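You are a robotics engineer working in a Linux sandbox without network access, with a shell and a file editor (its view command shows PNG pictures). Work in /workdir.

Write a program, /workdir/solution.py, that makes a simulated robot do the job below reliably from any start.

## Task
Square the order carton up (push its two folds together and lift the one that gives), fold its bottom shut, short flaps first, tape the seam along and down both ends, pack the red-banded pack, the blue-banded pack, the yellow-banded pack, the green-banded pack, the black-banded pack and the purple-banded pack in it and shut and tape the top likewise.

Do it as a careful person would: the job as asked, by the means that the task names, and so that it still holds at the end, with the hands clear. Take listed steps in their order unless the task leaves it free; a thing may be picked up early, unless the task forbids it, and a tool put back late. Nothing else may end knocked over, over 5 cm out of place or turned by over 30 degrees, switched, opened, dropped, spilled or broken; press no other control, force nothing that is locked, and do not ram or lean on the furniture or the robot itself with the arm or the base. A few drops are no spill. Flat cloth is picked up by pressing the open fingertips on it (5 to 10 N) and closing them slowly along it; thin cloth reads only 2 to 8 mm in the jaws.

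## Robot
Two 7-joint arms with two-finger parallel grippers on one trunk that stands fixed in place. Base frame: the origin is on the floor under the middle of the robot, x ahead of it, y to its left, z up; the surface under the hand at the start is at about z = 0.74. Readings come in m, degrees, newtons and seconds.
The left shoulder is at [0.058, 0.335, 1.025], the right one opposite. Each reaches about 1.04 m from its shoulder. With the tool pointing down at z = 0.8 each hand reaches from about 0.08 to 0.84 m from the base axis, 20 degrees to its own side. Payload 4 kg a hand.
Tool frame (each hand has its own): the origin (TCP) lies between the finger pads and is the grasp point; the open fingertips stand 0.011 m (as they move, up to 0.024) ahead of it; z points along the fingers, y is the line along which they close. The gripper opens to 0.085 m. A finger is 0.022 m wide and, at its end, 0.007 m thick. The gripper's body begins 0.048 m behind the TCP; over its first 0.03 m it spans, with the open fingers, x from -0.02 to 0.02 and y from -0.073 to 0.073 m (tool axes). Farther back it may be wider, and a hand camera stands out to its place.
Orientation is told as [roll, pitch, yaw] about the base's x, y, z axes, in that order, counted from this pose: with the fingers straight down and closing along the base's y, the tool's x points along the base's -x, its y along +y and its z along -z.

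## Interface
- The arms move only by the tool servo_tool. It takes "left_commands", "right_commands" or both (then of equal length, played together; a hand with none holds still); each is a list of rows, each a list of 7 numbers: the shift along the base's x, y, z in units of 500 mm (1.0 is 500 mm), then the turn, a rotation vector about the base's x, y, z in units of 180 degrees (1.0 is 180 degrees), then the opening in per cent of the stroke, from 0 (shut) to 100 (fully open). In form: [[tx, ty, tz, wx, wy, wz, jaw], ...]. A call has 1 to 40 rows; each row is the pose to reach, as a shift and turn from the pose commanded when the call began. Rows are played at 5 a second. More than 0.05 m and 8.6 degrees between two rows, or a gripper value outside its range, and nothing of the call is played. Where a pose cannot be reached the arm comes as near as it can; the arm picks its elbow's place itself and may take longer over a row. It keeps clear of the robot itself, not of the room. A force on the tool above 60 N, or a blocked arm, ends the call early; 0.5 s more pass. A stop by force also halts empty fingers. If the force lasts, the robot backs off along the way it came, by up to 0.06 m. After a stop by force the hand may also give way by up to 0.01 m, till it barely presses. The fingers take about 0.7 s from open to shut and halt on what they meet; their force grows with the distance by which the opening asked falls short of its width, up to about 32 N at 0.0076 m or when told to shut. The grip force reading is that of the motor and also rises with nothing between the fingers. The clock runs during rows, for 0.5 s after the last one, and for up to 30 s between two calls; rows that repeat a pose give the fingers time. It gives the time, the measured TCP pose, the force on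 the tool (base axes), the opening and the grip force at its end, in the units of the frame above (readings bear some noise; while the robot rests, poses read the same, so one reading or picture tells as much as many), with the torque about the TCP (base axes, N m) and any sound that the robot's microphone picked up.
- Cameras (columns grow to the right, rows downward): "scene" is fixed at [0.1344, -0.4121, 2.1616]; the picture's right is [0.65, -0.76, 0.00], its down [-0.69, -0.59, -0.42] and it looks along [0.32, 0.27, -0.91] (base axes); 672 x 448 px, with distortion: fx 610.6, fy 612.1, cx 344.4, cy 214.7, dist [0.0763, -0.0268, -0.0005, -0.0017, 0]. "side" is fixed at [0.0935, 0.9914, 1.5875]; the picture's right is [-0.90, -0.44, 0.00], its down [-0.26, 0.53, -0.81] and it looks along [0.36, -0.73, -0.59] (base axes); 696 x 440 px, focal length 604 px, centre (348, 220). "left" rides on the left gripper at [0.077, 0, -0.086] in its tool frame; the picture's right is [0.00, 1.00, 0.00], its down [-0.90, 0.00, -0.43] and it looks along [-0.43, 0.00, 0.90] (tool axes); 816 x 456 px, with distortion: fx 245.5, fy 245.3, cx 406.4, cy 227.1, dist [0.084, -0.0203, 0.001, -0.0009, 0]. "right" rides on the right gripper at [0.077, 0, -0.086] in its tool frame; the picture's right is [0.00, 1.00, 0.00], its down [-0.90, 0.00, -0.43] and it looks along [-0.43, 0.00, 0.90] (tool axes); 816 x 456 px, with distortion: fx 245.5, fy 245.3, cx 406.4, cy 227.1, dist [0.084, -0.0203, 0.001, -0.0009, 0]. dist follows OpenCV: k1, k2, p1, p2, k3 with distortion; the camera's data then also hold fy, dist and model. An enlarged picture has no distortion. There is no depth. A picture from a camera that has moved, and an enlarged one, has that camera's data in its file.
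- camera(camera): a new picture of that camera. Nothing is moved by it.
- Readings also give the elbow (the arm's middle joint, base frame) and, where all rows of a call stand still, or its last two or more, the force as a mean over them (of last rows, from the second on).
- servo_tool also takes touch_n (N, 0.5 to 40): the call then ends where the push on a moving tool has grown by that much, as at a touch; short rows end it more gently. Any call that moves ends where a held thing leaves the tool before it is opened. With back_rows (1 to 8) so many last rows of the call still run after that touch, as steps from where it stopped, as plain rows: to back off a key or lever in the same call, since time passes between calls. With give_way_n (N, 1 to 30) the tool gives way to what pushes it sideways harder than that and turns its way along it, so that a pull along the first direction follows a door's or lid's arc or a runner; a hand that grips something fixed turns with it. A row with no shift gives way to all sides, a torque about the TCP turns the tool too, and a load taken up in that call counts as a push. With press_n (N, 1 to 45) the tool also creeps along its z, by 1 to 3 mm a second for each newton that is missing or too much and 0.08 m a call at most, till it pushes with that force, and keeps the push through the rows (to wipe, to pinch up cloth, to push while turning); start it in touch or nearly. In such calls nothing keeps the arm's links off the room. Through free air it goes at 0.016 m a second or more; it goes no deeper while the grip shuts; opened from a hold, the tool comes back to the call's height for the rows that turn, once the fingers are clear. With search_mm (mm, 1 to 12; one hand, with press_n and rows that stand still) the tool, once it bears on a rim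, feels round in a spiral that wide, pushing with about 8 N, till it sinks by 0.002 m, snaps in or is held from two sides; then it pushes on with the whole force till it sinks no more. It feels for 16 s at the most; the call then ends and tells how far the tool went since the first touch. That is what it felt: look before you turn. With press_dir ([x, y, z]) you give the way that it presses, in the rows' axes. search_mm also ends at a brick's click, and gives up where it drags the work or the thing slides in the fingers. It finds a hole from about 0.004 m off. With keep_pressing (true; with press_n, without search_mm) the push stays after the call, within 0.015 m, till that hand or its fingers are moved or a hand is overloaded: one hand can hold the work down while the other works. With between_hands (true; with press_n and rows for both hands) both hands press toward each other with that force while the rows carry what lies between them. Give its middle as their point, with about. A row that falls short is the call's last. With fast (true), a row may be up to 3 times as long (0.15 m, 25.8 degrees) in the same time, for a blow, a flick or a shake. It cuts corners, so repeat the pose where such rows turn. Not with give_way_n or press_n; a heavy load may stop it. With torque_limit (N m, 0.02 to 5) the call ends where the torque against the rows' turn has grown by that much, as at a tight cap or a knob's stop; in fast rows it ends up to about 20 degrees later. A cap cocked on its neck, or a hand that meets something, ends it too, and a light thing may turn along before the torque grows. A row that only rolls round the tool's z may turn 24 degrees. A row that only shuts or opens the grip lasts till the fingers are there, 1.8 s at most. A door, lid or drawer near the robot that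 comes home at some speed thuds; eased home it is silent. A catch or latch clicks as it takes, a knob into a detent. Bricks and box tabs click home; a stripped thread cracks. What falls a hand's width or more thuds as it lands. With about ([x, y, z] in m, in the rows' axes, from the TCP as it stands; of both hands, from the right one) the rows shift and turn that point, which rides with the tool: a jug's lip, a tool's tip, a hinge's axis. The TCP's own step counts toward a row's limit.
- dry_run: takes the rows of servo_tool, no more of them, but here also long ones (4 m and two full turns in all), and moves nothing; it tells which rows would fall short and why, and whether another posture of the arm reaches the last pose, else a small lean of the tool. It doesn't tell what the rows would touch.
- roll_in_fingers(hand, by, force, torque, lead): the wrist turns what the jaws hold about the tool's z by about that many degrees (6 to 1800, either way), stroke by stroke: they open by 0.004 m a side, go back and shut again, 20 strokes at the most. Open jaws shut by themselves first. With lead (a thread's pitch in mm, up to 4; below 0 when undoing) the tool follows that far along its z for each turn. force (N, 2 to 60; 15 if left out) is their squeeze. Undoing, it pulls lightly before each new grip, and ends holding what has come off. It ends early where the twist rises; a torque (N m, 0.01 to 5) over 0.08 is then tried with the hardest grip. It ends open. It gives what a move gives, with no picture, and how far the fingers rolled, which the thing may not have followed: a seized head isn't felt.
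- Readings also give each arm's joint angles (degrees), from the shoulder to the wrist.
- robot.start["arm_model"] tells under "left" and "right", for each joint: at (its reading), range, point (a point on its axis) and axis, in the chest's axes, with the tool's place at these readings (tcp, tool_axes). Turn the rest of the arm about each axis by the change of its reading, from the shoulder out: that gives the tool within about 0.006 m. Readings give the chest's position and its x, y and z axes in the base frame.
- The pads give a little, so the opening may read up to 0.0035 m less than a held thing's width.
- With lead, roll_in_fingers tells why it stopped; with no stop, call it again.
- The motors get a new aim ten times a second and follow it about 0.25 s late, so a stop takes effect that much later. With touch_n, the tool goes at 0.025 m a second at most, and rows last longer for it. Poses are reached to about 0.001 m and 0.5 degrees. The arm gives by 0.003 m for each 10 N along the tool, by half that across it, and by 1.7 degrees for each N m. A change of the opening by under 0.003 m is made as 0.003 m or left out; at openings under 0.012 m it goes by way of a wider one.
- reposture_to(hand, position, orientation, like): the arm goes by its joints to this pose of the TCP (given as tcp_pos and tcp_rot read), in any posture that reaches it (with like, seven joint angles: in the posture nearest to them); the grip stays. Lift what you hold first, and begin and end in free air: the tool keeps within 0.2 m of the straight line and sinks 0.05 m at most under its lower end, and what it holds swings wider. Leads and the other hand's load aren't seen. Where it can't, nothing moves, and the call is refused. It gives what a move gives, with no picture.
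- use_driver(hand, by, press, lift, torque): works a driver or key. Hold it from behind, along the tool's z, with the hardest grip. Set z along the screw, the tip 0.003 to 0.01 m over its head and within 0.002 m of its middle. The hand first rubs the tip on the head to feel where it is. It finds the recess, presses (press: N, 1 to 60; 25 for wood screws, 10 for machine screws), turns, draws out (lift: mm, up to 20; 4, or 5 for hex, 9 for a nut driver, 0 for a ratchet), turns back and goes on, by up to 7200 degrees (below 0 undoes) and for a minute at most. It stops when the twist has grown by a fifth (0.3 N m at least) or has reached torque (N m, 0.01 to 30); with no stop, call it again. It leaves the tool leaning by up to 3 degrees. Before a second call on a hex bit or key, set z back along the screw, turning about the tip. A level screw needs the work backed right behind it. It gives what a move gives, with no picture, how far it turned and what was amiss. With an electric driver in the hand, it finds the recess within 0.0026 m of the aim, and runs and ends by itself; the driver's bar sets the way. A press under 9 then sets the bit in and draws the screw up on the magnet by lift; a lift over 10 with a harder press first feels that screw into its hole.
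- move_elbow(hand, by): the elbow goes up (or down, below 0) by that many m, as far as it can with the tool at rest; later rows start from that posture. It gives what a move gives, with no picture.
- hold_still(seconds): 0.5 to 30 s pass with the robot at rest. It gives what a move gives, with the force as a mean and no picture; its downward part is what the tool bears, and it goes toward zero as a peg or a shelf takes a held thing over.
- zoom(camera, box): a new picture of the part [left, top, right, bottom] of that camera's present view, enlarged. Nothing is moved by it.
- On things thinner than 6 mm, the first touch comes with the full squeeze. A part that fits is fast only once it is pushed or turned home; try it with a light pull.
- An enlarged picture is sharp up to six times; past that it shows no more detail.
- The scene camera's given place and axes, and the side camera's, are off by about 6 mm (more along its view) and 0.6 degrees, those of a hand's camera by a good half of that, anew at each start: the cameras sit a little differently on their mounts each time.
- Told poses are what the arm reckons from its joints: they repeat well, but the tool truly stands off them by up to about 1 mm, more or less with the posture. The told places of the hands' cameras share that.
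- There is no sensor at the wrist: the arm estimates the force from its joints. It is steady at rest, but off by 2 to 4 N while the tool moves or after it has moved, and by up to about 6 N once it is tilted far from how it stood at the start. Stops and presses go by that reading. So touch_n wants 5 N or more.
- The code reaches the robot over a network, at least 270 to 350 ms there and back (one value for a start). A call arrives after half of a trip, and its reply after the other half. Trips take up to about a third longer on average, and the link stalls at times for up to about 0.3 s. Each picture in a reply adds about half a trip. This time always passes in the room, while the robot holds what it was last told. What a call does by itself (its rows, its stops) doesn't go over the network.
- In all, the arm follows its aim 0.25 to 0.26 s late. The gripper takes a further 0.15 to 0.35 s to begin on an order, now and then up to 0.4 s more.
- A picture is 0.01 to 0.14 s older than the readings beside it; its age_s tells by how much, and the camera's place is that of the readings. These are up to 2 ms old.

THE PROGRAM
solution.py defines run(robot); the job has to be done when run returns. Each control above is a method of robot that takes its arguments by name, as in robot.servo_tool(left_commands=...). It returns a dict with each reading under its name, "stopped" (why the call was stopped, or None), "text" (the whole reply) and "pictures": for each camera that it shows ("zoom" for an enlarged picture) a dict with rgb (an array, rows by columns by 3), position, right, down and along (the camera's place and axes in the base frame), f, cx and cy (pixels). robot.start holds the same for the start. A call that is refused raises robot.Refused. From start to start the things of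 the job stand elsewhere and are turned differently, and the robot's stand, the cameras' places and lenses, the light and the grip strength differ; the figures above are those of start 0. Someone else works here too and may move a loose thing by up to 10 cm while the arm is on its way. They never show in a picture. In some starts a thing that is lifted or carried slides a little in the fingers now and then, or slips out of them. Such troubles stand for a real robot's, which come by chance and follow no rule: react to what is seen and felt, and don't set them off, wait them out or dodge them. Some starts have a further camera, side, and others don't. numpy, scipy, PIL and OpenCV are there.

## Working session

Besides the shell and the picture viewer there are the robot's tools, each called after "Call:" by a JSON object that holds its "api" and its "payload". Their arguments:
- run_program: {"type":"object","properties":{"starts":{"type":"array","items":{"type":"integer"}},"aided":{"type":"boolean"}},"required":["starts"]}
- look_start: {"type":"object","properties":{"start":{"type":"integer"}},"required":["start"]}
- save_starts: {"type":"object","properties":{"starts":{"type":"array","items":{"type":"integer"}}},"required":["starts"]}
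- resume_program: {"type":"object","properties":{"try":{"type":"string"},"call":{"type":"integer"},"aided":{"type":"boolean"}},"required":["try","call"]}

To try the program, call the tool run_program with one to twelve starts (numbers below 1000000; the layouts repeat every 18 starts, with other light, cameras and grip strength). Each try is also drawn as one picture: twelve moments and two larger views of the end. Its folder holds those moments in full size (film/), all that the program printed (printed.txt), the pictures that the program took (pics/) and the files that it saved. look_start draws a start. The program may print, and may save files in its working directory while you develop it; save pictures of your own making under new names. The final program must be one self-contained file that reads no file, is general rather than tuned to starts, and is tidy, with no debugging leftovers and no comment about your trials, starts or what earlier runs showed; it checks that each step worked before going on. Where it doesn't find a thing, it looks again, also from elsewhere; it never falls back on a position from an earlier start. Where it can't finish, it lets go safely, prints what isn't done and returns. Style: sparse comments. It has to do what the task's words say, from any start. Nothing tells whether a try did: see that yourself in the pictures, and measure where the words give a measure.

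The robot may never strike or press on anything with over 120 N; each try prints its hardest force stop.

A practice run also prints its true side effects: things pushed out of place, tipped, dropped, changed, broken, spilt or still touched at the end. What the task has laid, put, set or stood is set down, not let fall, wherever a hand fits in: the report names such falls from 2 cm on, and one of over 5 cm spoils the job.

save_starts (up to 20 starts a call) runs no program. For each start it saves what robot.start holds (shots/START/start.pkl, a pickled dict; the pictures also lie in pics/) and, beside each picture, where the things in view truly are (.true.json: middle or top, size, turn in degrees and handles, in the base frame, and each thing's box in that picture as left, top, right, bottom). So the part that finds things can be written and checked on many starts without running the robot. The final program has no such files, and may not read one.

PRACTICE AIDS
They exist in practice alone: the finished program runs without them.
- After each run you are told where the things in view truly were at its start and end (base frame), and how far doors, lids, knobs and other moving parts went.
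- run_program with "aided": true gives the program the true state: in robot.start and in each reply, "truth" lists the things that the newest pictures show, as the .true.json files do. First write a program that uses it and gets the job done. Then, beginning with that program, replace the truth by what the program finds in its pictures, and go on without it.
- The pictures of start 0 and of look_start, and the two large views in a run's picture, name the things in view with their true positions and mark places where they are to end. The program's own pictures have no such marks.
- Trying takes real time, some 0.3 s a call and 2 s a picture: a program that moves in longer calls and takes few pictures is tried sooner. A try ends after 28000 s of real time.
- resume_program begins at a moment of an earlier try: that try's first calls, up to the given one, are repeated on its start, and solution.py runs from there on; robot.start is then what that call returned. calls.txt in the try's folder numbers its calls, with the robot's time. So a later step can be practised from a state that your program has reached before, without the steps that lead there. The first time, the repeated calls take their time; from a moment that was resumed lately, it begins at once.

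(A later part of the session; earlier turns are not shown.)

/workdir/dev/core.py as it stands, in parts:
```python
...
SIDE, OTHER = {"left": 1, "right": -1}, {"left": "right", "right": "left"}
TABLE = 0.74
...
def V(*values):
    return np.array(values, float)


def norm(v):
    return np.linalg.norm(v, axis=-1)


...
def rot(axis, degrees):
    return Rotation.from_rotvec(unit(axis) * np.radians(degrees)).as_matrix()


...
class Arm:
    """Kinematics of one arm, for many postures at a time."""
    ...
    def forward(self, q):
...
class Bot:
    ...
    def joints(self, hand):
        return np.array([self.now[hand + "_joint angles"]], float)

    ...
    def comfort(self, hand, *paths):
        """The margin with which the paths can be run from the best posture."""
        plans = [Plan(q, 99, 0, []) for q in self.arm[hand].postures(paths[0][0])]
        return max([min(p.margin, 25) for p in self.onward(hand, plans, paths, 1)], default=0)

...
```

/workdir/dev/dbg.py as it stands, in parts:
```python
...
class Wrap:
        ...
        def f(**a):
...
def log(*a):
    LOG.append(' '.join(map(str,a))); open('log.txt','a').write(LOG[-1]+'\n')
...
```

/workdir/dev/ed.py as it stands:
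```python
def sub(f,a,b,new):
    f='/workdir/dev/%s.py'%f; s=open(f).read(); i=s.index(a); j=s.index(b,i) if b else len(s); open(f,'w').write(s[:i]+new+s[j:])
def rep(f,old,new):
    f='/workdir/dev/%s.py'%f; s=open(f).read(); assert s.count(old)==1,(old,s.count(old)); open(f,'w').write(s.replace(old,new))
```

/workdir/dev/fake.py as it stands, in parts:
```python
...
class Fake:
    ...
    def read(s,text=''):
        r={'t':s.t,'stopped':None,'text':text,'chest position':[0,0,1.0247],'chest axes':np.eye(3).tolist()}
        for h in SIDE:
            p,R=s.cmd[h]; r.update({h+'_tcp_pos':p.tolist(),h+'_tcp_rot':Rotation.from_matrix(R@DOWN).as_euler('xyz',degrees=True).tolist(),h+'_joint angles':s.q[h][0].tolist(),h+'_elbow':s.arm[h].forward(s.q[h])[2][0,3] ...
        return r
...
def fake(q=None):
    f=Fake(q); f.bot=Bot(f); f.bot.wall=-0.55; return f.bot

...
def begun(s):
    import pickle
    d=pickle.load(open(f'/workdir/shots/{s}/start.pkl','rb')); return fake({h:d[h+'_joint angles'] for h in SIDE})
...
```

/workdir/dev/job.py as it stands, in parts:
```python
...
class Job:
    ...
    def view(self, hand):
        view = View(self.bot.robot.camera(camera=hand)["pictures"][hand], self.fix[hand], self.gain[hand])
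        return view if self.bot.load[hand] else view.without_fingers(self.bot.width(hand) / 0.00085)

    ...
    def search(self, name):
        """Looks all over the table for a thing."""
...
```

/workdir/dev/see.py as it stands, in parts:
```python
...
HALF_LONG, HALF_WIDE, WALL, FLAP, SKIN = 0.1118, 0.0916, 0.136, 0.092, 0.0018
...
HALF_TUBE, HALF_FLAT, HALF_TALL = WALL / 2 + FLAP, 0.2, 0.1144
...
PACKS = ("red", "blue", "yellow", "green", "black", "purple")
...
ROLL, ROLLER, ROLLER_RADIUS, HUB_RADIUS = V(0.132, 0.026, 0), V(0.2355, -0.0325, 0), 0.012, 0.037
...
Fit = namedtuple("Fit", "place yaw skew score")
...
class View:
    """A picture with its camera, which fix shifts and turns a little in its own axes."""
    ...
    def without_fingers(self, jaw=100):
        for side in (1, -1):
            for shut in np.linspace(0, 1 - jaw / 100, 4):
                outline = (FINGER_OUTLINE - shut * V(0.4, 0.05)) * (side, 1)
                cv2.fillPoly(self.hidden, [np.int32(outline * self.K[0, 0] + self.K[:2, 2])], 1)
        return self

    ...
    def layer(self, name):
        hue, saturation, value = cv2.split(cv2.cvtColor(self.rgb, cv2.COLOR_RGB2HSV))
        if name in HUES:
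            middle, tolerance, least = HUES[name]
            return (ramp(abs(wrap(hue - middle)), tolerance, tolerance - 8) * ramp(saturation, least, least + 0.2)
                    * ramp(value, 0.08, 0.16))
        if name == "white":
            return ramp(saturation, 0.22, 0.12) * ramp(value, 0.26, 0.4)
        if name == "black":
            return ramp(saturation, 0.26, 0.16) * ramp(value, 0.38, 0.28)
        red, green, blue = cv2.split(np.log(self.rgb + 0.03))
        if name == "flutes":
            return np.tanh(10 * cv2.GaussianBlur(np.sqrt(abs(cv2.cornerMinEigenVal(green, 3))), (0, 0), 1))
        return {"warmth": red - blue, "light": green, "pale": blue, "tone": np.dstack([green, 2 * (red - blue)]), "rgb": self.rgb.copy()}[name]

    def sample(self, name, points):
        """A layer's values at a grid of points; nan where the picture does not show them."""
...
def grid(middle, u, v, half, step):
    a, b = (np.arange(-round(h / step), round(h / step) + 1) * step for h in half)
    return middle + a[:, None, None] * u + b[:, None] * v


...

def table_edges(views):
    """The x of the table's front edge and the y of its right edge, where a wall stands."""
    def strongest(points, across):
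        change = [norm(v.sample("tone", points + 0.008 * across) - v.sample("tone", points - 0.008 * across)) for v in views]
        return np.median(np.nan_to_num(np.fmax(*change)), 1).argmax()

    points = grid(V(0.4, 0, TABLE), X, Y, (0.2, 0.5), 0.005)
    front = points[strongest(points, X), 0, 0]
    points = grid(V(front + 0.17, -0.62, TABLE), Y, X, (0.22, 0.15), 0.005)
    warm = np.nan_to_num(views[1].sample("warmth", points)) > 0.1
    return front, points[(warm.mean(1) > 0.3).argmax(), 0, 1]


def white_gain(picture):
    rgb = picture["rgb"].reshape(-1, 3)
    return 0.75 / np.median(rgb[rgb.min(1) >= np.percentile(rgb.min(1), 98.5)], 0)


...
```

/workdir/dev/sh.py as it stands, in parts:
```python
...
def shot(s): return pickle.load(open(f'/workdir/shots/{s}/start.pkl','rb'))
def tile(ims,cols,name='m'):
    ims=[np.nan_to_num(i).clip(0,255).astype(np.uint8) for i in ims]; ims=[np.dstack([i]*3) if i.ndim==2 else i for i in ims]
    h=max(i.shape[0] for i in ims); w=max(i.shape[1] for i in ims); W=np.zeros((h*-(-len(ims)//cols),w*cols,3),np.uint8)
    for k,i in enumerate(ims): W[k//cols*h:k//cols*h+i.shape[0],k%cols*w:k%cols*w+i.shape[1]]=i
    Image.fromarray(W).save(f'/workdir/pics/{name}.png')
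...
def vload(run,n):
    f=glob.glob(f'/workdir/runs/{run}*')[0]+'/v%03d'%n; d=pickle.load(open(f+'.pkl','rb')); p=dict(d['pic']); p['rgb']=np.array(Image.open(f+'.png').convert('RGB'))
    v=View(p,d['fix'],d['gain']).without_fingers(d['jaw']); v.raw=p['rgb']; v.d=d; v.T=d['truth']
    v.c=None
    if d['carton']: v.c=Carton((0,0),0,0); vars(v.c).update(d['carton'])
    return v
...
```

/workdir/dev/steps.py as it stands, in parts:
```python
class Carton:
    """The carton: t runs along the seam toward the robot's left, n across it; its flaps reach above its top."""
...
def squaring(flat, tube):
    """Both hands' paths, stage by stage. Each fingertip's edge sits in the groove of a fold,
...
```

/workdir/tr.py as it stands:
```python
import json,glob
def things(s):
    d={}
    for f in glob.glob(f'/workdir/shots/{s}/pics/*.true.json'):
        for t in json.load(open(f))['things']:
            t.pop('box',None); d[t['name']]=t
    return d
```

```bash
cd /workdir && : > dev/x.py && cat > dev/e2.py <<'EOF'
exec(open('dev/sh.py').read())
import base64,re
for r in (110,111,113,117,119,120,121,123):
    i,n,wall,am,d=pickle.loads(base64.b64decode(open(f'runs/063_start{r}/state7.txt').read()))
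    A=Arm(am['right'],V(0,0,1.0247),np.eye(3)); J=json.load(open(f'runs/063_start{r}/joints.json'))
    L=open(f'runs/063_start{r}/log.txt').read()
    lean={int(a):int(b) for a,b in re.findall(r'#(\d+) \w+ the right upper arm leant on something, up to (\d+)',L)}
    ey={k+1:A.forward(np.array([j['right']]))[2][0,3] for k,j in enumerate(J) if j}
    free=sorted((e[1],k) for k,e in ey.items() if k not in lean and k-1 not in lean)[:3]
    print(r,'wall %.3f'%wall,'lean',[(k,f,round(1000*(ey[k][1]-wall))) for k,f in lean.items()],'free',[(k,round(1000*(y-wall))) for y,k in free])
    if r in (113,121): print('   ',[ey[k].round(3) for k in list(lean)[:2]])
EOF
python3 dev/e2.py
```

```text
110 wall -0.610 lean [(150, 19, 26), (152, 12, 26), (153, 12, 26), (154, 12, 26), (155, 18, 31)] free [(44, 36), (365, 59), (268, 59)]
111 wall -0.660 lean [(151, 36, 22), (153, 38, 23), (154, 20, 23), (155, 18, 23), (156, 19, 32)] free [(374, 81), (373, 81), (49, 84)]
113 wall -0.515 lean [(147, 28, 45)] free [(149, 45), (150, 45), (151, 45)]
    [array([ 0.364, -0.47 ,  1.28 ])]
117 wall -0.600 lean [] free [(257, 58), (79, 66), (76, 73)]
119 wall -0.650 lean [(148, 74, 20), (164, 24, 14)] free [(166, 15), (168, 15), (167, 15)]
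120 wall -0.560 lean [] free [(154, 35), (155, 36), (82, 54)]
121 wall -0.510 lean [(161, 20, 26), (163, 10, 26), (164, 11, 26), (165, 10, 26), (166, 17, 35), (180, 39, 40), (194, 22, 26), (196, 12, 26), (197, 12, 26), (198, 12, 26), (199, 20, 32)] free [(168, 34), (182, 40), (183, 40)]
    [array([ 0.361, -0.484,  1.275]), array([ 0.361, -0.484,  1.275])]
123 wall -0.650 lean [(199, 19, 13), (201, 8, 13), (202, 9, 13), (203, 9, 13), (204, 13, 19), (213, 35, 13), (215, 16, 13), (216, 7, 13), (217, 7, 13), (218, 9, 23)] free [(159, 64), (160, 64), (455, 67)]
```

```bash
cd /workdir && sed -n '/^== 3 /,$p' runs/063_start114/log.txt | sed 's/  */ /g' | cut -c1-190 | head -60; ls runs/063_start114 | tr '\n' ' '; ls runs/063_start114/film
```

```text
== 3 line it up #55 t187
 see #57 locate [0.584 0.037] 11/-2.2 (76) err [1.2 0.2] 0.7
pinch #60 | l [ 563 146 1043] F[-0.1 -0.5 1.4] w4 | r [ 420 -340 1060] F[-0.4 1.5 3.2] w85
 moved #61 order ca [0.518, -0.032, 0.899] -42.0 90
 see #65 locate [0.58 0.036] 49/-1.4 (78) err [ 0.8 -0.2] 1.0
== 4 fold the bottom #65 t208
 swing left [ 46 32 32 32 -14 110 -25] off 3
 elbow left -0.015 [ 47 32 34 33 -15 109 -25]
 swing left [-53 17 -67 95 16 79 -16] off 3
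 swing left [26 8 33 97 -4 77 7] off 2
 elbow left -0.017 [ 60 17 80 98 -17 80 23]
 elbow left 0.084 [ 112 18 120 110 -48 62 -116]
 swing right [ 1 43 -46 47 21 69 -73] off 4
short #78 | l [531 81 976] F[ 0.9 -1.9 6.8] w68 | r [639 24 977] F[-1.1 1.2 6.4] w0
straddle #81 | l [602 62 976] F[ 0.8 -0.4 6.8] w59 | r [ 534 -153 1128] F[-1.8 2.3 1.7] w0
 moved #83 order ca [0.53, -0.019, 0.899] -41.0 90
near #83 | l [600 60 976] F[-0.7 -2.2 5.8] w60 | r [550 3 988] F[-0.2 3.7 11.3] w69
far #85 | l [593 63 991] F[ 1.6 -2.4 6. ] w0 | r [549 2 988] F[-1.4 -0.1 14.3] w69
 #86 servo stopped in row 5 (right hand): the held thing left the tool
== 5 tape the bottom #87 t307
 elbow left -0.071 [ 64 40 91 86 -72 79 -23]
 elbow right 0.056 [ -43 43 -109 107 56 58 152]
 see #92 l:gun [ 0.491 -0.335] -2/0.0 (58) err [-2.9 -0.6] 0.1
 see #94 c:gun [ 0.492 -0.335] -2/0.0 (51) err [-2.5 -0.7] -0.1
 moved #98 red tape [0.602, -0.32, 0.77] -2.0 0
 see #102 l:gun [ 0.505 -0.335] -2/0.0 (58) err [-3.4 -1.3] 0.1
 swing left [-11 8 -10 96 1 76 0] off 5
 elbow left -0.063 [-42 34 -95 104 51 46 -28]
 moved #107 order ca [0.542, 0.005, 0.899] -46.0 90
astride #107 | l [515 91 986] F[ 0.3 -3. 26.2] w79 | r [ 514 -334 921] F[-2. 1.5 1. ] w85
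 see #108 hold_shut [0.556 0.01 ] 54/0.0 (50) err [-52. -58.7] 9.6
 C #108 [0.608, 0.07, 0.961] -46.0 90 bbf=65 btf=8 fbf=58 lbf=88 lw=90 rbf=88
 moved #110 order ca [0.525, -0.007, 0.898] -46.0 90
astride #110 | l [486 62 979] F[ 4. -3.1 11.6] w79 | r [ 514 -334 921] F[-1.3 2.6 0.1] w85
 see #111 hold_shut [0.573 0.033] 61/0.0 (47) err [-17. -22.7] 17.1
 C #111 [0.589, 0.056, 0.961] -46.0 89 bbf=45 btf=8 fbf=90 lbf=90 lw=90 rbf=90
 moved #112 order ca [0.54, 0.01, 0.899] -44.0 90
 moved #113 order ca [0.528, -0.002, 0.898] -44.0 90
astride #113 | l [497 75 978] F[ 4. -2.1 11.8] w79 | r [ 514 -334 921] F[-1. 2.4 -0.2] w85
 see #114 hold_shut [0.584 0.035] 74/0.0 (46) err [ -8.7 -29.2] 28.4
 C #114 [0.592, 0.064, 0.96] -44.0 90 bbf=44 btf=8 fbf=90 lbf=90 lw=90 rbf=90
 moved #115 order ca [0.543, 0.019, 0.899] -43.0 90
TROUBLE the flaps do not lie shut tape:1408 hold_shut:1319
at #116 | l [ 496 76 1074] F[ 1.3 -2.3 1.1] w85 | r [ 514 -334 921] F[-1.6 2.3 0.3] w85
 see #124 l:gun [ 0.505 -0.335] -2/0.0 (57) err [-3.2 -1.4] 0.1
 elbow left -0.119 [ -49 56 -115 95 51 108 -60]
TROUBLE the right hand has no room tape:1402 tape_holds:1396 easiest:449 require:34
at #128 | l [ 353 86 1023] F[ 1.6 -1.3 2.1] w85 | r [ 514 -335 921] F[-1.9 2.2 1.8] w85
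 see #136 l:gun [ 0.505 -0.336] -2/0.0 (56) err [-3.3 -1.5] 0.3
 elbow left -0.03 [ -50 54 -114 94 50 106 -58]
TROUBLE the right hand has no room tape:1402 tape_holds:1396 easiest:449 require:34
at #140 | l [ 353 86 1022] F[ 3.7 -2. 1.4] w85 | r [ 514 -335 922] F[-2.3 2.3 1.6] w85
 see #148 l:gun [ 0.505 -0.336] -2/0.0 (57) err [-3.4 -1.5] 0.2
 elbow left -0.03 [ -50 55 -115 95 51 107 -59]
TROUBLE the right hand has no room tape:1402 tape_holds:1396 easiest:449 require:34
at #152 | l [ 353 85 1022] F[ 3.2 -1.8 1.8] w85 | r [ 514 -336 921] F[-1.5 1.9 2.2] w85
 see #160 l:gun [ 0.506 -0.336] -2/0.0 (57) err [-2.5 -1.6] 0.3
 elbow left -0.03 [ -50 53 -113 94 50 106 -58]
TROUBLE the right hand has no room tape:1402 tape_holds:1396 easiest:449 require:34
at #164 | l [ 353 85 1022] F[ 2.6 -1.3 2. ] w85 | r [ 514 -336 921] F[-1.4 1.7 1.4] w85
calls.txt film film.png joints.json log.txt pics printed.txt solution.py state1.txt state2.txt state3.txt state4.txt state5.txt t116.json t116.png t128.json t128.png t140.json t140.png t152.json t152.png t164.json t164.png v001.pkl v001.png v002.pkl v002.png v005.pkl v005.png v007.pkl v007.png v009.pkl v009.png v013.pkl v013.png v015.pkl v015.png v017.pkl v017.png v021.pkl v021.png v022.pkl v022.png v037.pkl v037.png v039.pkl v039.png v055.pkl v055.png v057.pkl v057.png v065.pkl v065.png v092.pkl v092.png v094.pkl v094.png v102.pkl v102.png v108.pkl v108.png v111.pkl v111.png v114.pkl v114.png v124.pkl v124.png v127.pkl v127.png v136.pkl v136.png v139.pkl v139.png v148.pkl v148.png v151.pkl v151.png v160.pkl v160.png v163.pkl v163.png 00_0s.png
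01_40s.png
02_66s.png
03_105s.png
04_131s.png
05_175s.png
06_217s.png
07_279s.png
08_333s.png
09_401s.png
10_425s.png
11_489s.png
```

```bash
cd /workdir && cat > dev/e2.py <<'EOF'
exec(open('dev/sh.py').read())
R='runs/063_start114/'
ims=[np.array(Image.open(R+f).convert('RGB').resize((612,342) if f[0]=='v' else (513,342))) for f in ('v108.png','v111.png','t116.png')]
ims.append(np.array(Image.open(sorted(glob.glob('runs/063_start117/v*.png'))[0]).resize((612,342))))
import re
n=int(re.search(r'see #(\d+) hold_shut',open('runs/063_start117/log.txt').read())[1])
ims[-1]=np.array(Image.open('runs/063_start117/v%03d.png'%n).resize((612,342)))
tile(ims,2)
EOF
python3 dev/e2.py; grep -h "^astride\|hold_shut\|^  C " runs/063_start1{10,11,13,17,19,20,21,23}/log.txt | sed 's/  */ /g; s/| r .*//' | cut -c1-110 | paste - - - | sed 's/see #[0-9]* hold_shut//; s/astride//; s/C #[0-9]*//' | cut -c1-200
```

```text
 #90 | l [521 87 985] F[ 0. 2.5 22.7] w79 	  [0.589 0.031] 49/0.0 (75) err [ 0.1 -0.8] -0.1	  [0.586, 0.034, 0.961] -41.0 90 bbf=90 btf=3 fbf=90 lbf=90 lw=88 rbf=90
 #330 | l [510 73 896] F[ 0.9 0. 21.1] w79 	  [0.584 0.028] 57/0.0 (75) err [ 0. -1.3] 0.0	  [0.586, 0.028, 0.748] 147.0 90 bbf=90 btf=90 fbf=90 ftf=90 lbf=90 ltf=90 lw=88 rbf=90 rtf=90
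 #87 | l [521 89 984] F[ 2.1 -3.5 22.1] w80 	  [0.593 0.038] 49/0.0 (81) err [ 0.7 -0.9] 0.2	  [0.591, 0.039, 0.961] -41.0 90 bbf=90 btf=4 fbf=90 ftf=1 lbf=90 lw=89 rbf=90
 #344 | l [510 74 895] F[-3.3 -2.2 22.7] w79 	  [0.586 0.031] 58/0.0 (74) err [0.8 0. ] 0.4	  [0.586, 0.03, 0.748] 148.0 90 bbf=90 btf=90 fbf=90 ftf=90 lbf=90 ltf=90 lw=89 rbf=90 rtf=90
 #93 | l [520 86 984] F[ 0.6 2.1 20.4] w78 	  [0.588 0.031] 49/0.0 (77) err [-1. -0.9] 0.2	  [0.587, 0.034, 0.961] -41.0 90 bbf=90 btf=2 fbf=90 ftf=1 lbf=90 lw=88 rbf=90
 #333 | l [508 71 896] F[-0.1 0.2 20.5] w78 	  [0.582 0.028] 58/0.0 (75) err [-0.2 -1.5] 0.0	  [0.584, 0.028, 0.748] 148.0 90 bbf=90 btf=90 fbf=90 ftf=90 lbf=90 ltf=90 lw=88 rbf=90 rtf=90
 #86 | l [521 88 985] F[-3.6 2.9 21.6] w78 	  [0.593 0.037] 48/0.0 (70) err [ 1.3 -1. ] 0.5	  [0.59, 0.039, 0.961] -42.0 90 bbf=90 btf=5 fbf=90 ftf=1 lbf=90 lw=89 rbf=90
 #333 | l [507 71 896] F[-1.7 -1.1 20.8] w79 	  [0.583 0.029] 58/0.0 (76) err [0.6 0.3] 0.4	  [0.583, 0.028, 0.748] 148.0 90 bbf=90 btf=90 fbf=90 ftf=90 lbf=90 ltf=90 lw=89 rbf=90 rtf=90
 #89 | l [521 87 985] F[-6.5 0.8 24. ] w77 	  [0.591 0.037] 51/0.0 (77) err [ 0.3 -1.1] -0.3	  [0.59, 0.039, 0.961] -39.0 90 bbf=90 btf=4 fbf=90 ftf=1 lbf=90 lw=89 rbf=90
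 #371 | l [512 74 895] F[ 0.2 -1.9 18.5] w80 	  [0.586 0.029] 58/0.0 (75) err [ 0.4 -1.2] -0.2	  [0.587, 0.03, 0.748] 148.0 90 bbf=90 btf=90 fbf=90 ftf=90 lbf=90 ltf=90 lw=89 rbf=90 rtf=90
 #89 | l [521 87 985] F[-0.5 3.3 21.4] w78 	  [0.588 0.031] 49/0.0 (74) err [-0.2 -1. ] -0.1	  [0.586, 0.034, 0.961] -41.0 90 bbf=90 btf=2 fbf=90 lbf=90 lw=88 rbf=90
 #321 | l [513 73 892] F[-0.6 2.2 19.6] w87 	  [0.585 0.029] 57/0.0 (75) err [ 0. -0.8] 0.2	  [0.587, 0.028, 0.748] 147.0 90 bbf=90 btf=90 fbf=90 ftf=90 lbf=90 ltf=90 lw=88 rbf=90 rtf=90
 #104 | l [523 86 984] F[-0.2 2.5 20.1] w80 	  [0.59 0.035] 51/0.0 (81) err [ 0.3 -0.5] -0.2	  [0.588, 0.036, 0.961] -39.0 90 bbf=90 btf=2 fbf=90 ftf=1 lbf=90 lw=89 rbf=90
 #385 | l [509 70 895] F[ 1.9 3.1 20.3] w80 	  [0.583 0.027] 57/0.0 (78) err [-0. -0.8] 0.4	  [0.585, 0.026, 0.748] 147.0 90 bbf=90 btf=90 fbf=90 ftf=90 lbf=90 ltf=90 lw=88 rbf=90 rtf=90
TROUBLE the left arm finds no clear way at hold_shut:1307: path 25 | {'mast': (-108, 8)} of 8 then -115 | {'ma	 #125 | l [520 87 984] F[-0.2 5.7 21.6] w81 	  [0.59 0.036] 50/0.0 (83) err [-0.5 -0.8] 1
  [0.59, 0.037, 0.961] -41.0 90 bbf=90 btf=3 fbf=90 ftf=1 lbf=90 lw=90 rbf=90	 #423 | l [511 73 895] F[ 1.2 5.2 19.1] w81 	  [0.587 0.029] 59/0.0 (73) err [ 1.6 -2.3] 0.7
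  [0.586, 0.031, 0.748] 148.0 90 bbf=90 btf=90 fbf=90 ftf=90 lbf=90 ltf=90 lw=89 rbf=90 rtf=90		
```

View /workdir/pics/m.png

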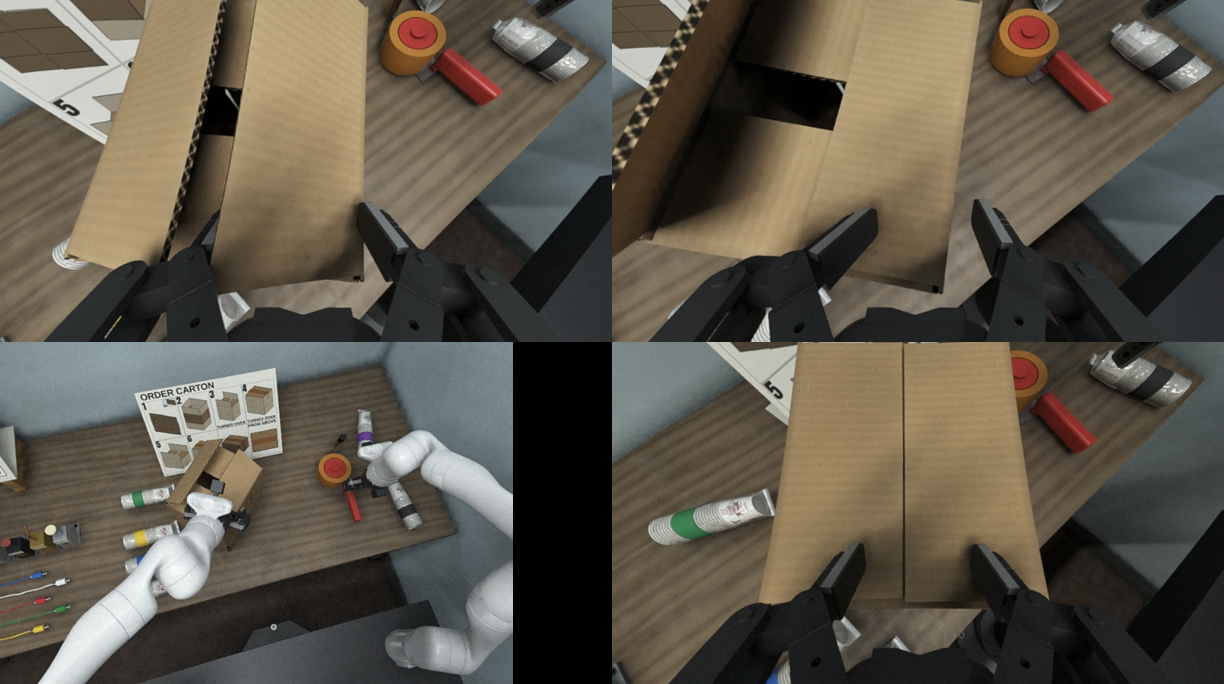

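```bash
cd /workdir && cat dev/offall.py && cat > dev/e2.py <<'EOF'
exec(open('dev/fake.py').read())
L=pickle.load(open('dev/layouts.pkl','rb'))
print(L[0].keys())
for s in range(18):
    d=L[s]; f=Fit(*d['flat']); g=Fit(*d['gun']); b=begun(s); b.wall=d['edges'][1]+0.03
    Rf=rot(Z,f.yaw); Rg=rot(Z,g.yaw)
    roll=(g.place+Rg@ROLL-f.place)@Rf; hd=[(g.place+Rg@(x*X)-f.place)@Rf for x in (-0.059,0.07)]
    pk=[(Fit(*d[k]).place+x*rot(Z,Fit(*d[k]).yaw)[:,0]-f.place)@Rf for k in PACKS for x in np.linspace(-0.07,0.07,8)]
    pk=np.array(pk); near=[pk[np.argmin(norm(pk[:,:2]-V(0,sg*0.21)))][:2] for sg in (1,-1)]
    x=np.clip(0.585,d['edges'][0]+0.12,d['leaflet'][0][0]-0.19); spot=V(x,np.interp(x,(0.54,0.585),(0.08,0.03)),TABLE)
    tube=Carton(spot-0.02*Y,0,TABLE+2*HALF_WIDE+SKIN,0,HALF_TUBE-SKIN); w=squaring(f,tube)
    print(s,'edge %.2f %.2f'%tuple(d['edges']),'flat',f.place[:2].round(3),'%.0f'%f.yaw,'gun',g.place[:2].round(2),'%.0f'%g.yaw,'roll',roll[:2].round(3),'handle',hd[0][:2].round(2),hd[1][:2].round(2),'packL',near[0].round(3),'comfort',[int(b.comfort(h,sum(w[h],[]))) for h in SIDE])
EOF
python3 dev/e2.py | sed 's/  */ /g'; sed -n '1,$p' runs/063_start122/log.txt | sed 's/  */ /g' | cut -c1-200 | head -20
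```

```text
exec(open('/workdir/dev/fake.py').read())
import os,time
skip=[int(x) for x in os.environ.get('SKIP','').split()]
for s in map(int,sys.argv[1:]):
    j=layout(s); j.bot.robot.verbose=bool(os.environ.get('V')); t0=time.time()
    try:
        for i,(name,step) in enumerate(j.steps()):
            if i not in skip: step()
    except Trouble as e: print(s,'TROUBLE',name,str(e).replace('arm finds no clear way','')[:170],end=' ')
    r=j.bot.robot; print(s,{k:v for k,v in r.worst.items() if v[0]<{'arms':15,'hands':-16,'lim':8,'mast':20,'y':-999}[k]},'swings',len(r.swings),'t',round(r.t),'cpu %.0f'%(time.time()-t0),flush=True)
dict_keys(['edges', 'leaflet', 'flat', 'gun', 'red', 'blue', 'yellow', 'green', 'black', 'purple'])
0 edge 0.38 -0.69 flat [ 0.595 -0.07 ] 0 gun [ 0.5 -0.39] 0 roll [ 0.037 -0.296] handle [-0.15 -0.32] [-0.02 -0.32] packL [0.032 0.276] comfort [25, 25]
1 edge 0.28 -0.63 flat [ 0.495 -0.02 ] 0 gun [ 0.4 -0.34] 0 roll [ 0.037 -0.296] handle [-0.15 -0.32] [-0.02 -0.32] packL [0.032 0.276] comfort [25, 25]
2 edge 0.38 -0.64 flat [ 0.595 -0.02 ] 0 gun [ 0.5 -0.34] 0 roll [ 0.037 -0.296] handle [-0.15 -0.32] [-0.02 -0.32] packL [0.032 0.276] comfort [25, 25]
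3 edge 0.44 -0.67 flat [ 0.626 -0.04 ] -22 gun [ 0.54 -0.36] -9 roll [ 0.162 -0.275] handle [-0.02 -0.34] [ 0.11 -0.31] packL [-0.045 0.247] comfort [25, 25]
4 edge 0.38 -0.53 flat [0.651 0.111] 15 gun [ 0.54 -0.23] -4 roll [-0.065 -0.314] handle [-0.25 -0.28] [-0.13 -0.32] packL [0.04 0.243] comfort [25, 25]
5 edge 0.44 -0.53 flat [0.614 0.087] 5 gun [ 0.62 -0.24] -2 roll [ 0.112 -0.319] handle [-0.08 -0.32] [ 0.05 -0.34] packL [0.008 0.302] comfort [25, 25]
6 edge 0.34 -0.62 flat [0.543 0.007] 5 gun [ 0.5 -0.35] -1 roll [ 0.063 -0.338] handle [-0.13 -0.34] [-0. -0.36] packL [-0.029 0.252] comfort [25, 25]
7 edge 0.48 -0.53 flat [0.653 0.101] -15 gun [ 0.67 -0.22] 11 roll [ 0.211 -0.225] handle [ 0.05 -0.33] [ 0.17 -0.28] packL [-0.076 0.243] comfort [25, 25]
8 edge 0.39 -0.68 flat [ 0.604 -0.078] 24 gun [ 0.52 -0.36] -2 roll [-0.066 -0.259] handle [-0.25 -0.2 ] [-0.13 -0.26] packL [0.059 0.285] comfort [25, 25]
9 edge 0.38 -0.63 flat [ 0.62 -0.003] 2 gun [ 0.52 -0.29] -7 roll [ 0.027 -0.275] handle [-0.17 -0.27] [-0.04 -0.29] packL [-0. 0.26] comfort [25, 25]
10 edge 0.44 -0.58 flat [0.644 0.051] 4 gun [ 0.54 -0.24] -14 roll [ 0.007 -0.297] handle [-0.18 -0.26] [-0.06 -0.3 ] packL [0.05 0.252] comfort [25, 25]
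11 edge 0.43 -0.68 flat [ 0.611 -0.054] 11 gun [ 0.54 -0.37] 4 roll [ 0.003 -0.282] handle [-0.19 -0.28] [-0.06 -0.3 ] packL [0.031 0.259] comfort [25, 25]
12 edge 0.38 -0.58 flat [0.595 0.03 ] 0 gun [ 0.5 -0.29] 0 roll [ 0.037 -0.296] handle [-0.15 -0.32] [-0.02 -0.32] packL [0.032 0.276] comfort [25, 25]
13 edge 0.33 -0.54 flat [0.58 0.08] -2 gun [ 0.45 -0.24] 0 roll [ 0.012 -0.296] handle [-0.18 -0.33] [-0.05 -0.32] packL [-0.012 0.276] comfort [25, 25]
14 edge 0.29 -0.59 flat [0.437 0.026] 11 gun [ 0.41 -0.31] 0 roll [ 0.039 -0.324] handle [-0.15 -0.31] [-0.03 -0.34] packL [0.05 0.252] comfort [25, 25]
15 edge 0.44 -0.69 flat [ 0.641 -0.097] -1 gun [ 0.61 -0.37] 0 roll [ 0.108 -0.245] handle [-0.08 -0.28] [ 0.05 -0.27] packL [0.03 0.304] comfort [25, 25]
16 edge 0.34 -0.62 flat [ 0.565 -0.042] -3 gun [ 0.49 -0.34] 1 roll [ 0.067 -0.262] handle [-0.12 -0.3 ] [ 0.01 -0.29] packL [-0.011 0.274] comfort [25, 25]
17 edge 0.43 -0.64 flat [ 0.61 -0.042] -10 gun [ 0.57 -0.37] 11 roll [ 0.129 -0.261] handle [-0.04 -0.35] [ 0.08 -0.31] packL [0.02 0.28] comfort [25, 25]
== 0 look over the table #0 t0
 elbow left -0.082 [ -41 58 -105 88 57 103 125]
 elbow right -0.136 [ -3 55 -92 78 55 98 102]
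 wall -0.545 spot [0.685 0.03 ] scores 19 76 74 34 95 94 95 35 96
== 1 square the carton #18 t49
TROUBLE the left arm finds no clear way at square:1245: bad 0/18 square:1245 reach:1661
at #19 | l [ 420 340 1060] F[ 0.8 -1.7 -1.9] w85 | r [ 419 -325 1060] F[ 0.4 -0.5 0.6] w85
 see #27 l:flat [ 0.966 -0.193] -52/0.0 (51) err [ 528.9 -218.8] -63.0
 see #29 l:flat [ 0.825 -0.375] 0/0.0 (56) err [ 388. -400.4] -10.6
 see #31 l:flat [ 1.003 -0.217] 47/0.0 (59) err [ 565.3 -242.5] 36.0
TROUBLE the flat carton cannot be made out square:1241 find:1218
at #32 | l [ 420 340 1060] F[ 0.5 -0.6 -1.8] w85 | r [ 764 -375 1051] F[ 1. 0.4 -0.1] w85
 see #40 l:flat [ 0.898 -0.022] -3/0.0 (59) err [460.9 -47.3] -13.8
 see #42 l:flat [ 0.98 -0.2 ] -50/0.0 (51) err [ 542.3 -225.4] -61.0
 see #44 l:flat [ 0.82 -0.374] 0/0.0 (59) err [ 382.8 -399.9] -10.8
TROUBLE the flat carton cannot be made out square:1241 find:1218
at #45 | l [ 420 340 1061] F[-0.2 -0.9 -1.9] w85 | r [ 848 -210 1028] F[-0.9 0.9 1.3] w85
 see #53 l:flat [ 0.818 -0.378] 0/0.0 (58) err [ 380.9 -403.8] -10.9
TROUBLE the left arm finds no clear way at square:1245: bad 0/18 square:1245 reach:1661
at #54 | l [ 420 340 1060] F[0.2 1.1 0. ] w85 | r [ 759 -374 1051] F[1. 0.3 0.2] w85
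```

```bash
cd /workdir && cat > dev/e2.py <<'EOF'
exec(open('dev/sh.py').read())
ims=[]
for r,ns in (('063_start122',(1,2)),('063_start116',(21,22))):
    for n in ns:
        fs=sorted(glob.glob(f'runs/{r}/v*.png')); 
        ims.append(np.array(Image.open(fs[n-1] if n<3 else fs[n-13]).resize((612,342))))
tile(ims,2)
EOF
python3 dev/e2.py; ls -d runs/*/v001.pkl | wc -l; ls -d runs/*/v001.pkl | cut -d/ -f2 | tr '\n' ' '
```

```text
27
047_start0 057_start1 057_start2 057_start3 057_start36 060_start19 060_start22 060_start25 060_start28 060_start33 060_start36 061_start19 061_start22 061_start25 061_start36 063_start110 063_start111 063_start113 063_start114 063_start116 063_start117 063_start118 063_start119 063_start120 063_start121 063_start122 063_start123 
```

View /workdir/pics/m.png

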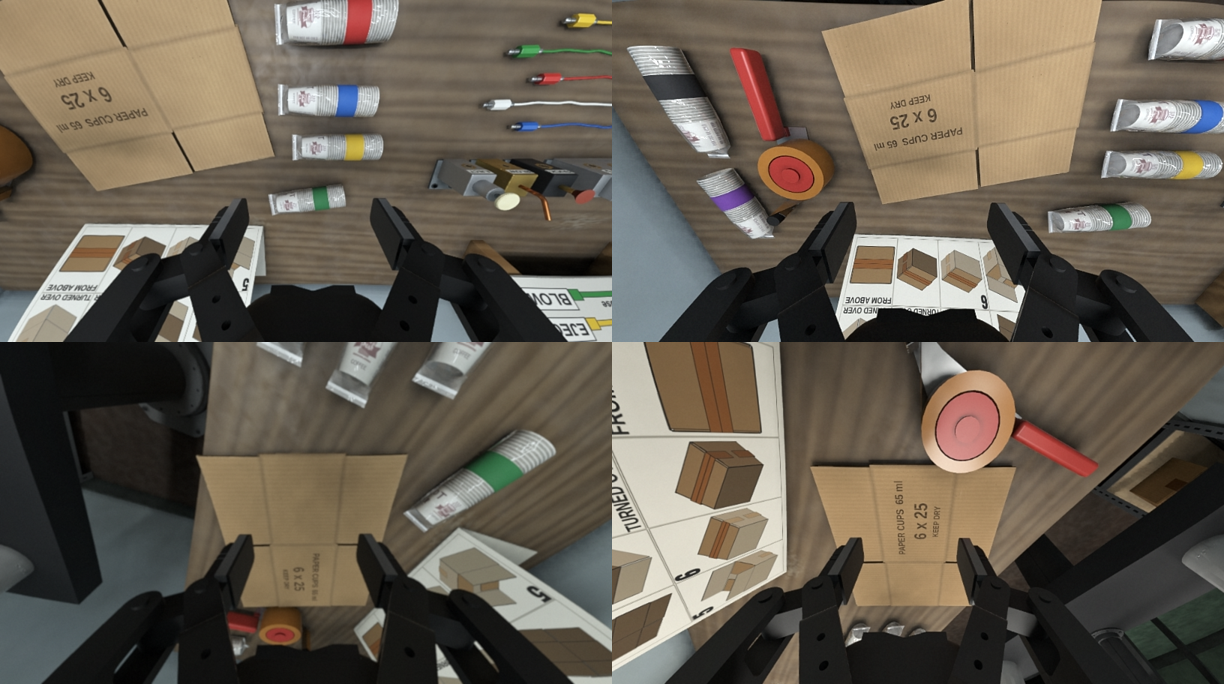

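```bash
cd /workdir && for s in 116 117 123; do sed -n '/^== 1 /,/^== 2 /p' runs/063_start$s/log.txt | grep -v "^  elbow\|^  swing" | sed 's/  */ /g' | cut -c1-140; done; grep -h "^sq" runs/063_start1{10,11,13,14,18,19,20,21}/log.txt | awk 'NR%9==6' | sed 's/.*| r//'
```

```text
== 1 square the carton #18 t48
 see #21 l:flat [ 0.601 -0.081] 24/0.0 (70) err [-2.9 -3.3] -0.3
 see #22 l:flat [ 0.605 -0.086] 24/0.0 (71) err [ 1.6 -7.3] 0.1
sq #23 | l [520 102 955] F[1. 1.1 1.2] w68 | r [ 686 -269 954] F[1.3 0. 1. ] w68
sq #24 | l [524 93 835] F[0.4 1.4 2.5] w68 | r [ 673 -241 835] F[-0.3 -0.3 -0.8] w68
 moved #25 red tape [0.616, -0.377, 0.772] -8.0 9
sq #25 | l [514 117 759] F[0. 0.4 2.2] w68 | r [ 693 -286 768] F[2. 0.3 8.1] w69
 moved #26 order ca [0.576, -0.015, 0.742] -66.0 0
sq #26 | l [523 97 758] F[-0.2 2.2 -0.2] w68 | r [ 683 -266 812] F[ 1.6 -0.7 -0.8] w68
sq #28 | l [584 334 975] F[-0.3 1.5 0.8] w68 | r [ 585 -121 937] F[0.4 0.3 0.5] w68
sq #30 | l [584 333 974] F[0.4 2.2 1.3] w68 | r [585 23 883] F[ 1. -1. -0.4] w68
sq #31 | l [584 333 974] F[-0.5 1.7 0.2] w68 | r [ 585 -111 937] F[1.3 1.1 0.8] w68
sq #32 | l [584 333 974] F[-0.5 1.7 0.2] w68 | r [ 585 -111 950] F[1.3 0.7 0.6] w68
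sq #33 | l [584 333 974] F[-0.6 1.4 0.2] w68 | r [ 586 -112 1030] F[1.4 1. 0.1] w68
 see #36 locate [ 0.66 -0.028] 22/0.0 (55) err [47. 70.2] -0.7
== 2 stand it bottom up #36 t123
== 1 square the carton #18 t49
 see #21 l:flat [ 0.615 -0.005] 1/0.0 (71) err [-5.5 -2.4] -0.6
 see #22 l:flat [ 0.619 -0.007] 1/0.0 (76) err [-1.2 -3.8] -0.5
sq #23 | l [612 197 955] F[-0.8 -0.1 1.2] w68 | r [ 622 -209 955] F[ 0.1 0.5 -1.6] w68
sq #24 | l [612 187 835] F[-0.1 1.1 1.4] w68 | r [ 621 -178 835] F[ 0.2 1.1 -0.5] w68
 moved #25 red tape [0.614, -0.299, 0.769] -12.0 0
sq #25 | l [611 213 759] F[-1.5 0.2 1.7] w68 | r [ 623 -226 765] F[0.2 1.3 0.2] w68
sq #26 | l [613 203 759] F[-1.2 16.5 2. ] w68 | r [ 623 -216 812] F[ 1. -14.1 1.1] w68
 moved #27 order ca [0.587, -0.019, 0.742] -90.0 0
sq #28 | l [585 334 975] F[-0.7 -1.3 1.2] w68 | r [ 585 -120 939] F[ 0.5 -0.9 2.4] w68
 moved #29 order ca [0.589, 0.011, 0.742] -90.0 0
sq #30 | l [585 334 975] F[-0.9 -1.1 1.5] w68 | r [586 21 891] F[ 2. -4. 10.6] w69
sq #31 | l [585 334 975] F[-0.9 -1.1 1.8] w68 | r [ 585 -111 940] F[-0.4 0.3 2.5] w69
sq #32 | l [585 334 975] F[-1. -1. 1.9] w68 | r [ 585 -111 950] F[ 1.3 -0.2 -0.6] w68
sq #33 | l [585 334 975] F[-1.2 -1.2 1.9] w68 | r [ 585 -111 1031] F[ 0.7 -0.5 -0.9] w68
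 see #36 locate [0.586 0.009] 1/0.0 (74) err [-1.3 1.9] 0.7
== 2 stand it bottom up #36 t124
== 1 square the carton #18 t41
 see #21 l:flat [ 0.638 -0.101] -1/0.0 (69) err [-3.4 -4. ] 0.2
 see #22 l:flat [ 0.64 -0.097] 0/0.0 (67) err [-1.9 0.2] 1.1
sq #23 | l [641 105 955] F[-0.5 -0.4 1.2] w68 | r [ 637 -302 955] F[ 0.7 -2.1 -0.9] w68
sq #24 | l [640 95 835] F[-0.2 0.8 1.7] w68 | r [ 638 -271 835] F[ 0.1 -3.5 0.4] w68
sq #25 | l [640 121 759] F[-1.1 2.3 2.4] w68 | r [ 638 -318 768] F[1.3 0. 3.9] w69
 moved #26 order ca [0.643, -0.01, 0.754] -91.0 6
sq #26 | l [641 113 758] F[-2.3 17.5 5.2] w69 | r [ 638 -310 812] F[ 2.4 -16.7 1. ] w68
 moved #27 order ca [0.588, -0.007, 0.742] -90.0 0
sq #28 | l [584 334 974] F[ 0.1 -0.9 0. ] w68 | r [ 586 -121 939] F[ 1.7 -5.2 3.8] w69
 moved #29 order ca [0.587, 0.01, 0.742] -90.0 0
sq #30 | l [584 334 974] F[ 0.1 -1.1 0. ] w68 | r [586 22 891] F[ 0. -8.3 10.1] w70
 #31 servo stopped in row 5 (right hand): the held thing left the tool
sq #32 | l [585 334 974] F[-1.3 0.3 1.6] w68 | r [ 585 -112 940] F[ 0.2 -0.2 4.9] w69
sq #33 | l [585 334 974] F[-1.2 0.2 1.8] w68 | r [ 585 -111 950] F[-0.9 -1.8 -1.3] w68
sq #34 | l [585 334 974] F[-1.1 0.5 1.8] w68 | r [ 585 -111 1030] F[ 1. -3.8 -0.7] w68
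 see #37 locate [0.587 0.011] 0/0.0 (77) err [0.7 5. ] 0.5
== 2 stand it bottom up #37 t116
 [586  21 891] F[-0.7 -5.5 11.1] w69
 [ 538 -244  764] F[ 1.1  0.  -0.9] w68
 [582 -88 908] F[-1.7 -7.8  1.1] w52
 [ 585 -111 1031] F[ 1.  -0.5 -0.4] w68
 [580  28 892] F[-1.9 -2.3 13.8] w70
 [ 585 -120  939] F[-1.6 -0.4  4. ] w69
 [ 651 -264  813] F[  1.8 -14.2  -2. ] w68
 [ 598 -175  955] F[-1.2  0.4  1.2] w68
 [ 557 -122  876] F[ 0.1 -8.5  2.7] w52
 [ 585 -112  940] F[ 4.1 -0.6  4.4] w69
```

```bash
cd /workdir && cat > dev/e3.py <<'EOF'
exec(open('dev/ed.py').read())
sub('see','def table_edges','def white_gain','''def table_edge(views, inside, out, reach):
    """How far the wooden table goes on from a place in one direction."""
    points = grid(inside + reach / 2 * out, out, np.cross(out, Z), (reach / 2, 0.12), 0.005)
    drops = [v.sample("tan", points - 0.008 * out) - v.sample("tan", points + 0.008 * out) for v in views]
    return points[np.median(np.nan_to_num(np.fmin.reduce(drops)), 1).argmax(), 0] @ abs(out)


def table_side(view):
    """The y of the wooden table's right edge, where a wall stands."""
    points = grid(V(0.61, -0.62, TABLE), Y, X, (0.22, 0.11), 0.005)
    warm = np.nan_to_num(view.sample("warmth", points)) > 0.1
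    return points[(warm.mean(1) > 0.3).argmax(), 0, 1]


def table_front(views):
    points = grid(V(0.38, 0.05, TABLE), X, Y, (0.18, 0.55), 0.005)
    drops = [v.sample("tan", points + 0.008 * X) - v.sample("tan", points - 0.008 * X) for v in views]
    return points[np.median(np.nan_to_num(np.fmin.reduce(drops)), 1).argmax(), 0, 0]


''')
rep('see','"pale": blue,','"pale": blue, "tan": 2 * red - blue,\n               ')
EOF
python3 dev/e3.py; cat > dev/e2.py <<'EOF'
exec(open('dev/sh.py').read())
L=pickle.load(open('dev/layouts.pkl','rb'))
for d in sorted(glob.glob('runs/0[56]*/v001.pkl')):
    r=d.split('/')[1]; s=int(r.split('start')[1])%18
    if r[:3]=='061': continue
    ns=[int(f[-7:-4]) for f in sorted(glob.glob(f'runs/{r}/v*.pkl'))[:8]]
    vs=[vload(r,n) for n in ns]
    points = grid(V(0.38, 0.05, TABLE), X, Y, (0.18, 0.55), 0.005)
    m=np.median(np.nan_to_num(np.fmin.reduce([v.sample("tan", points + 0.008 * X) - v.sample("tan", points - 0.008 * X) for v in vs])),1); i=m.argmax(); top=m[i]; m[max(i-4,0):i+5]=0
    print(r,s,'front %.3f (%.3f) %.2f/%.2f side %.3f (%.3f)'%(table_front(vs),L[s]['edges'][0],top,m.max(),table_side(vs[1]),L[s]['edges'][1]))
for s in range(18):
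    p=shot(s)['pictures']['right']; v=View(p,gain=white_gain(p)).without_fingers(); print('%.3f'%(table_side(v)-L[s]['edges'][1]),end=' ')
EOF
python3 dev/e2.py
```

```text
057_start1 1 front 0.290 (0.280) 0.70/0.44 side -0.630 (-0.630)
057_start2 2 front 0.385 (0.380) 0.59/0.16 side -0.635 (-0.635)
057_start3 3 front 0.435 (0.435) 0.67/0.09 side -0.670 (-0.670)
057_start36 0 front 0.385 (0.380) 0.73/0.15 side -0.690 (-0.685)
060_start19 1 front 0.285 (0.280) 0.64/0.12 side -0.625 (-0.630)
060_start22 4 front 0.385 (0.380) 0.26/0.08 side -0.530 (-0.525)
060_start25 7 front 0.485 (0.480) 0.42/0.02 side -0.535 (-0.530)
060_start28 10 front 0.435 (0.435) 0.44/0.19 side -0.575 (-0.580)
060_start33 15 front 0.435 (0.435) 0.70/0.09 side -0.675 (-0.685)
060_start36 0 front 0.385 (0.380) 0.73/0.14 side -0.690 (-0.685)
063_start110 2 front 0.385 (0.380) 0.72/0.09 side -0.635 (-0.635)
063_start111 3 front 0.430 (0.435) 0.79/0.03 side -0.685 (-0.670)
063_start113 5 front 0.435 (0.435) 0.53/0.07 side -0.540 (-0.530)
063_start114 6 front 0.335 (0.335) 0.77/0.25 side -0.635 (-0.625)
063_start116 8 front 0.385 (0.385) 0.20/0.09 side -0.680 (-0.680)
063_start117 9 front 0.385 (0.380) 0.66/0.16 side -0.625 (-0.630)
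063_start118 10 front 0.435 (0.435) 0.59/0.12 side -0.575 (-0.580)
063_start119 11 front 0.435 (0.430) 0.58/0.07 side -0.675 (-0.675)
063_start120 12 front 0.385 (0.380) 0.67/0.20 side -0.585 (-0.580)
063_start121 13 front 0.340 (0.330) 0.55/0.12 side -0.535 (-0.540)
063_start122 14 front 0.285 (0.290) 0.31/0.02 side -0.570 (-0.590)
063_start123 15 front 0.435 (0.435) 0.47/0.00 side -0.675 (-0.685)
0.000 0.000 0.000 0.000 0.000 0.000 0.000 0.000 0.000 0.000 0.000 0.000 0.000 0.000 0.005 0.000 0.000 0.000 
```

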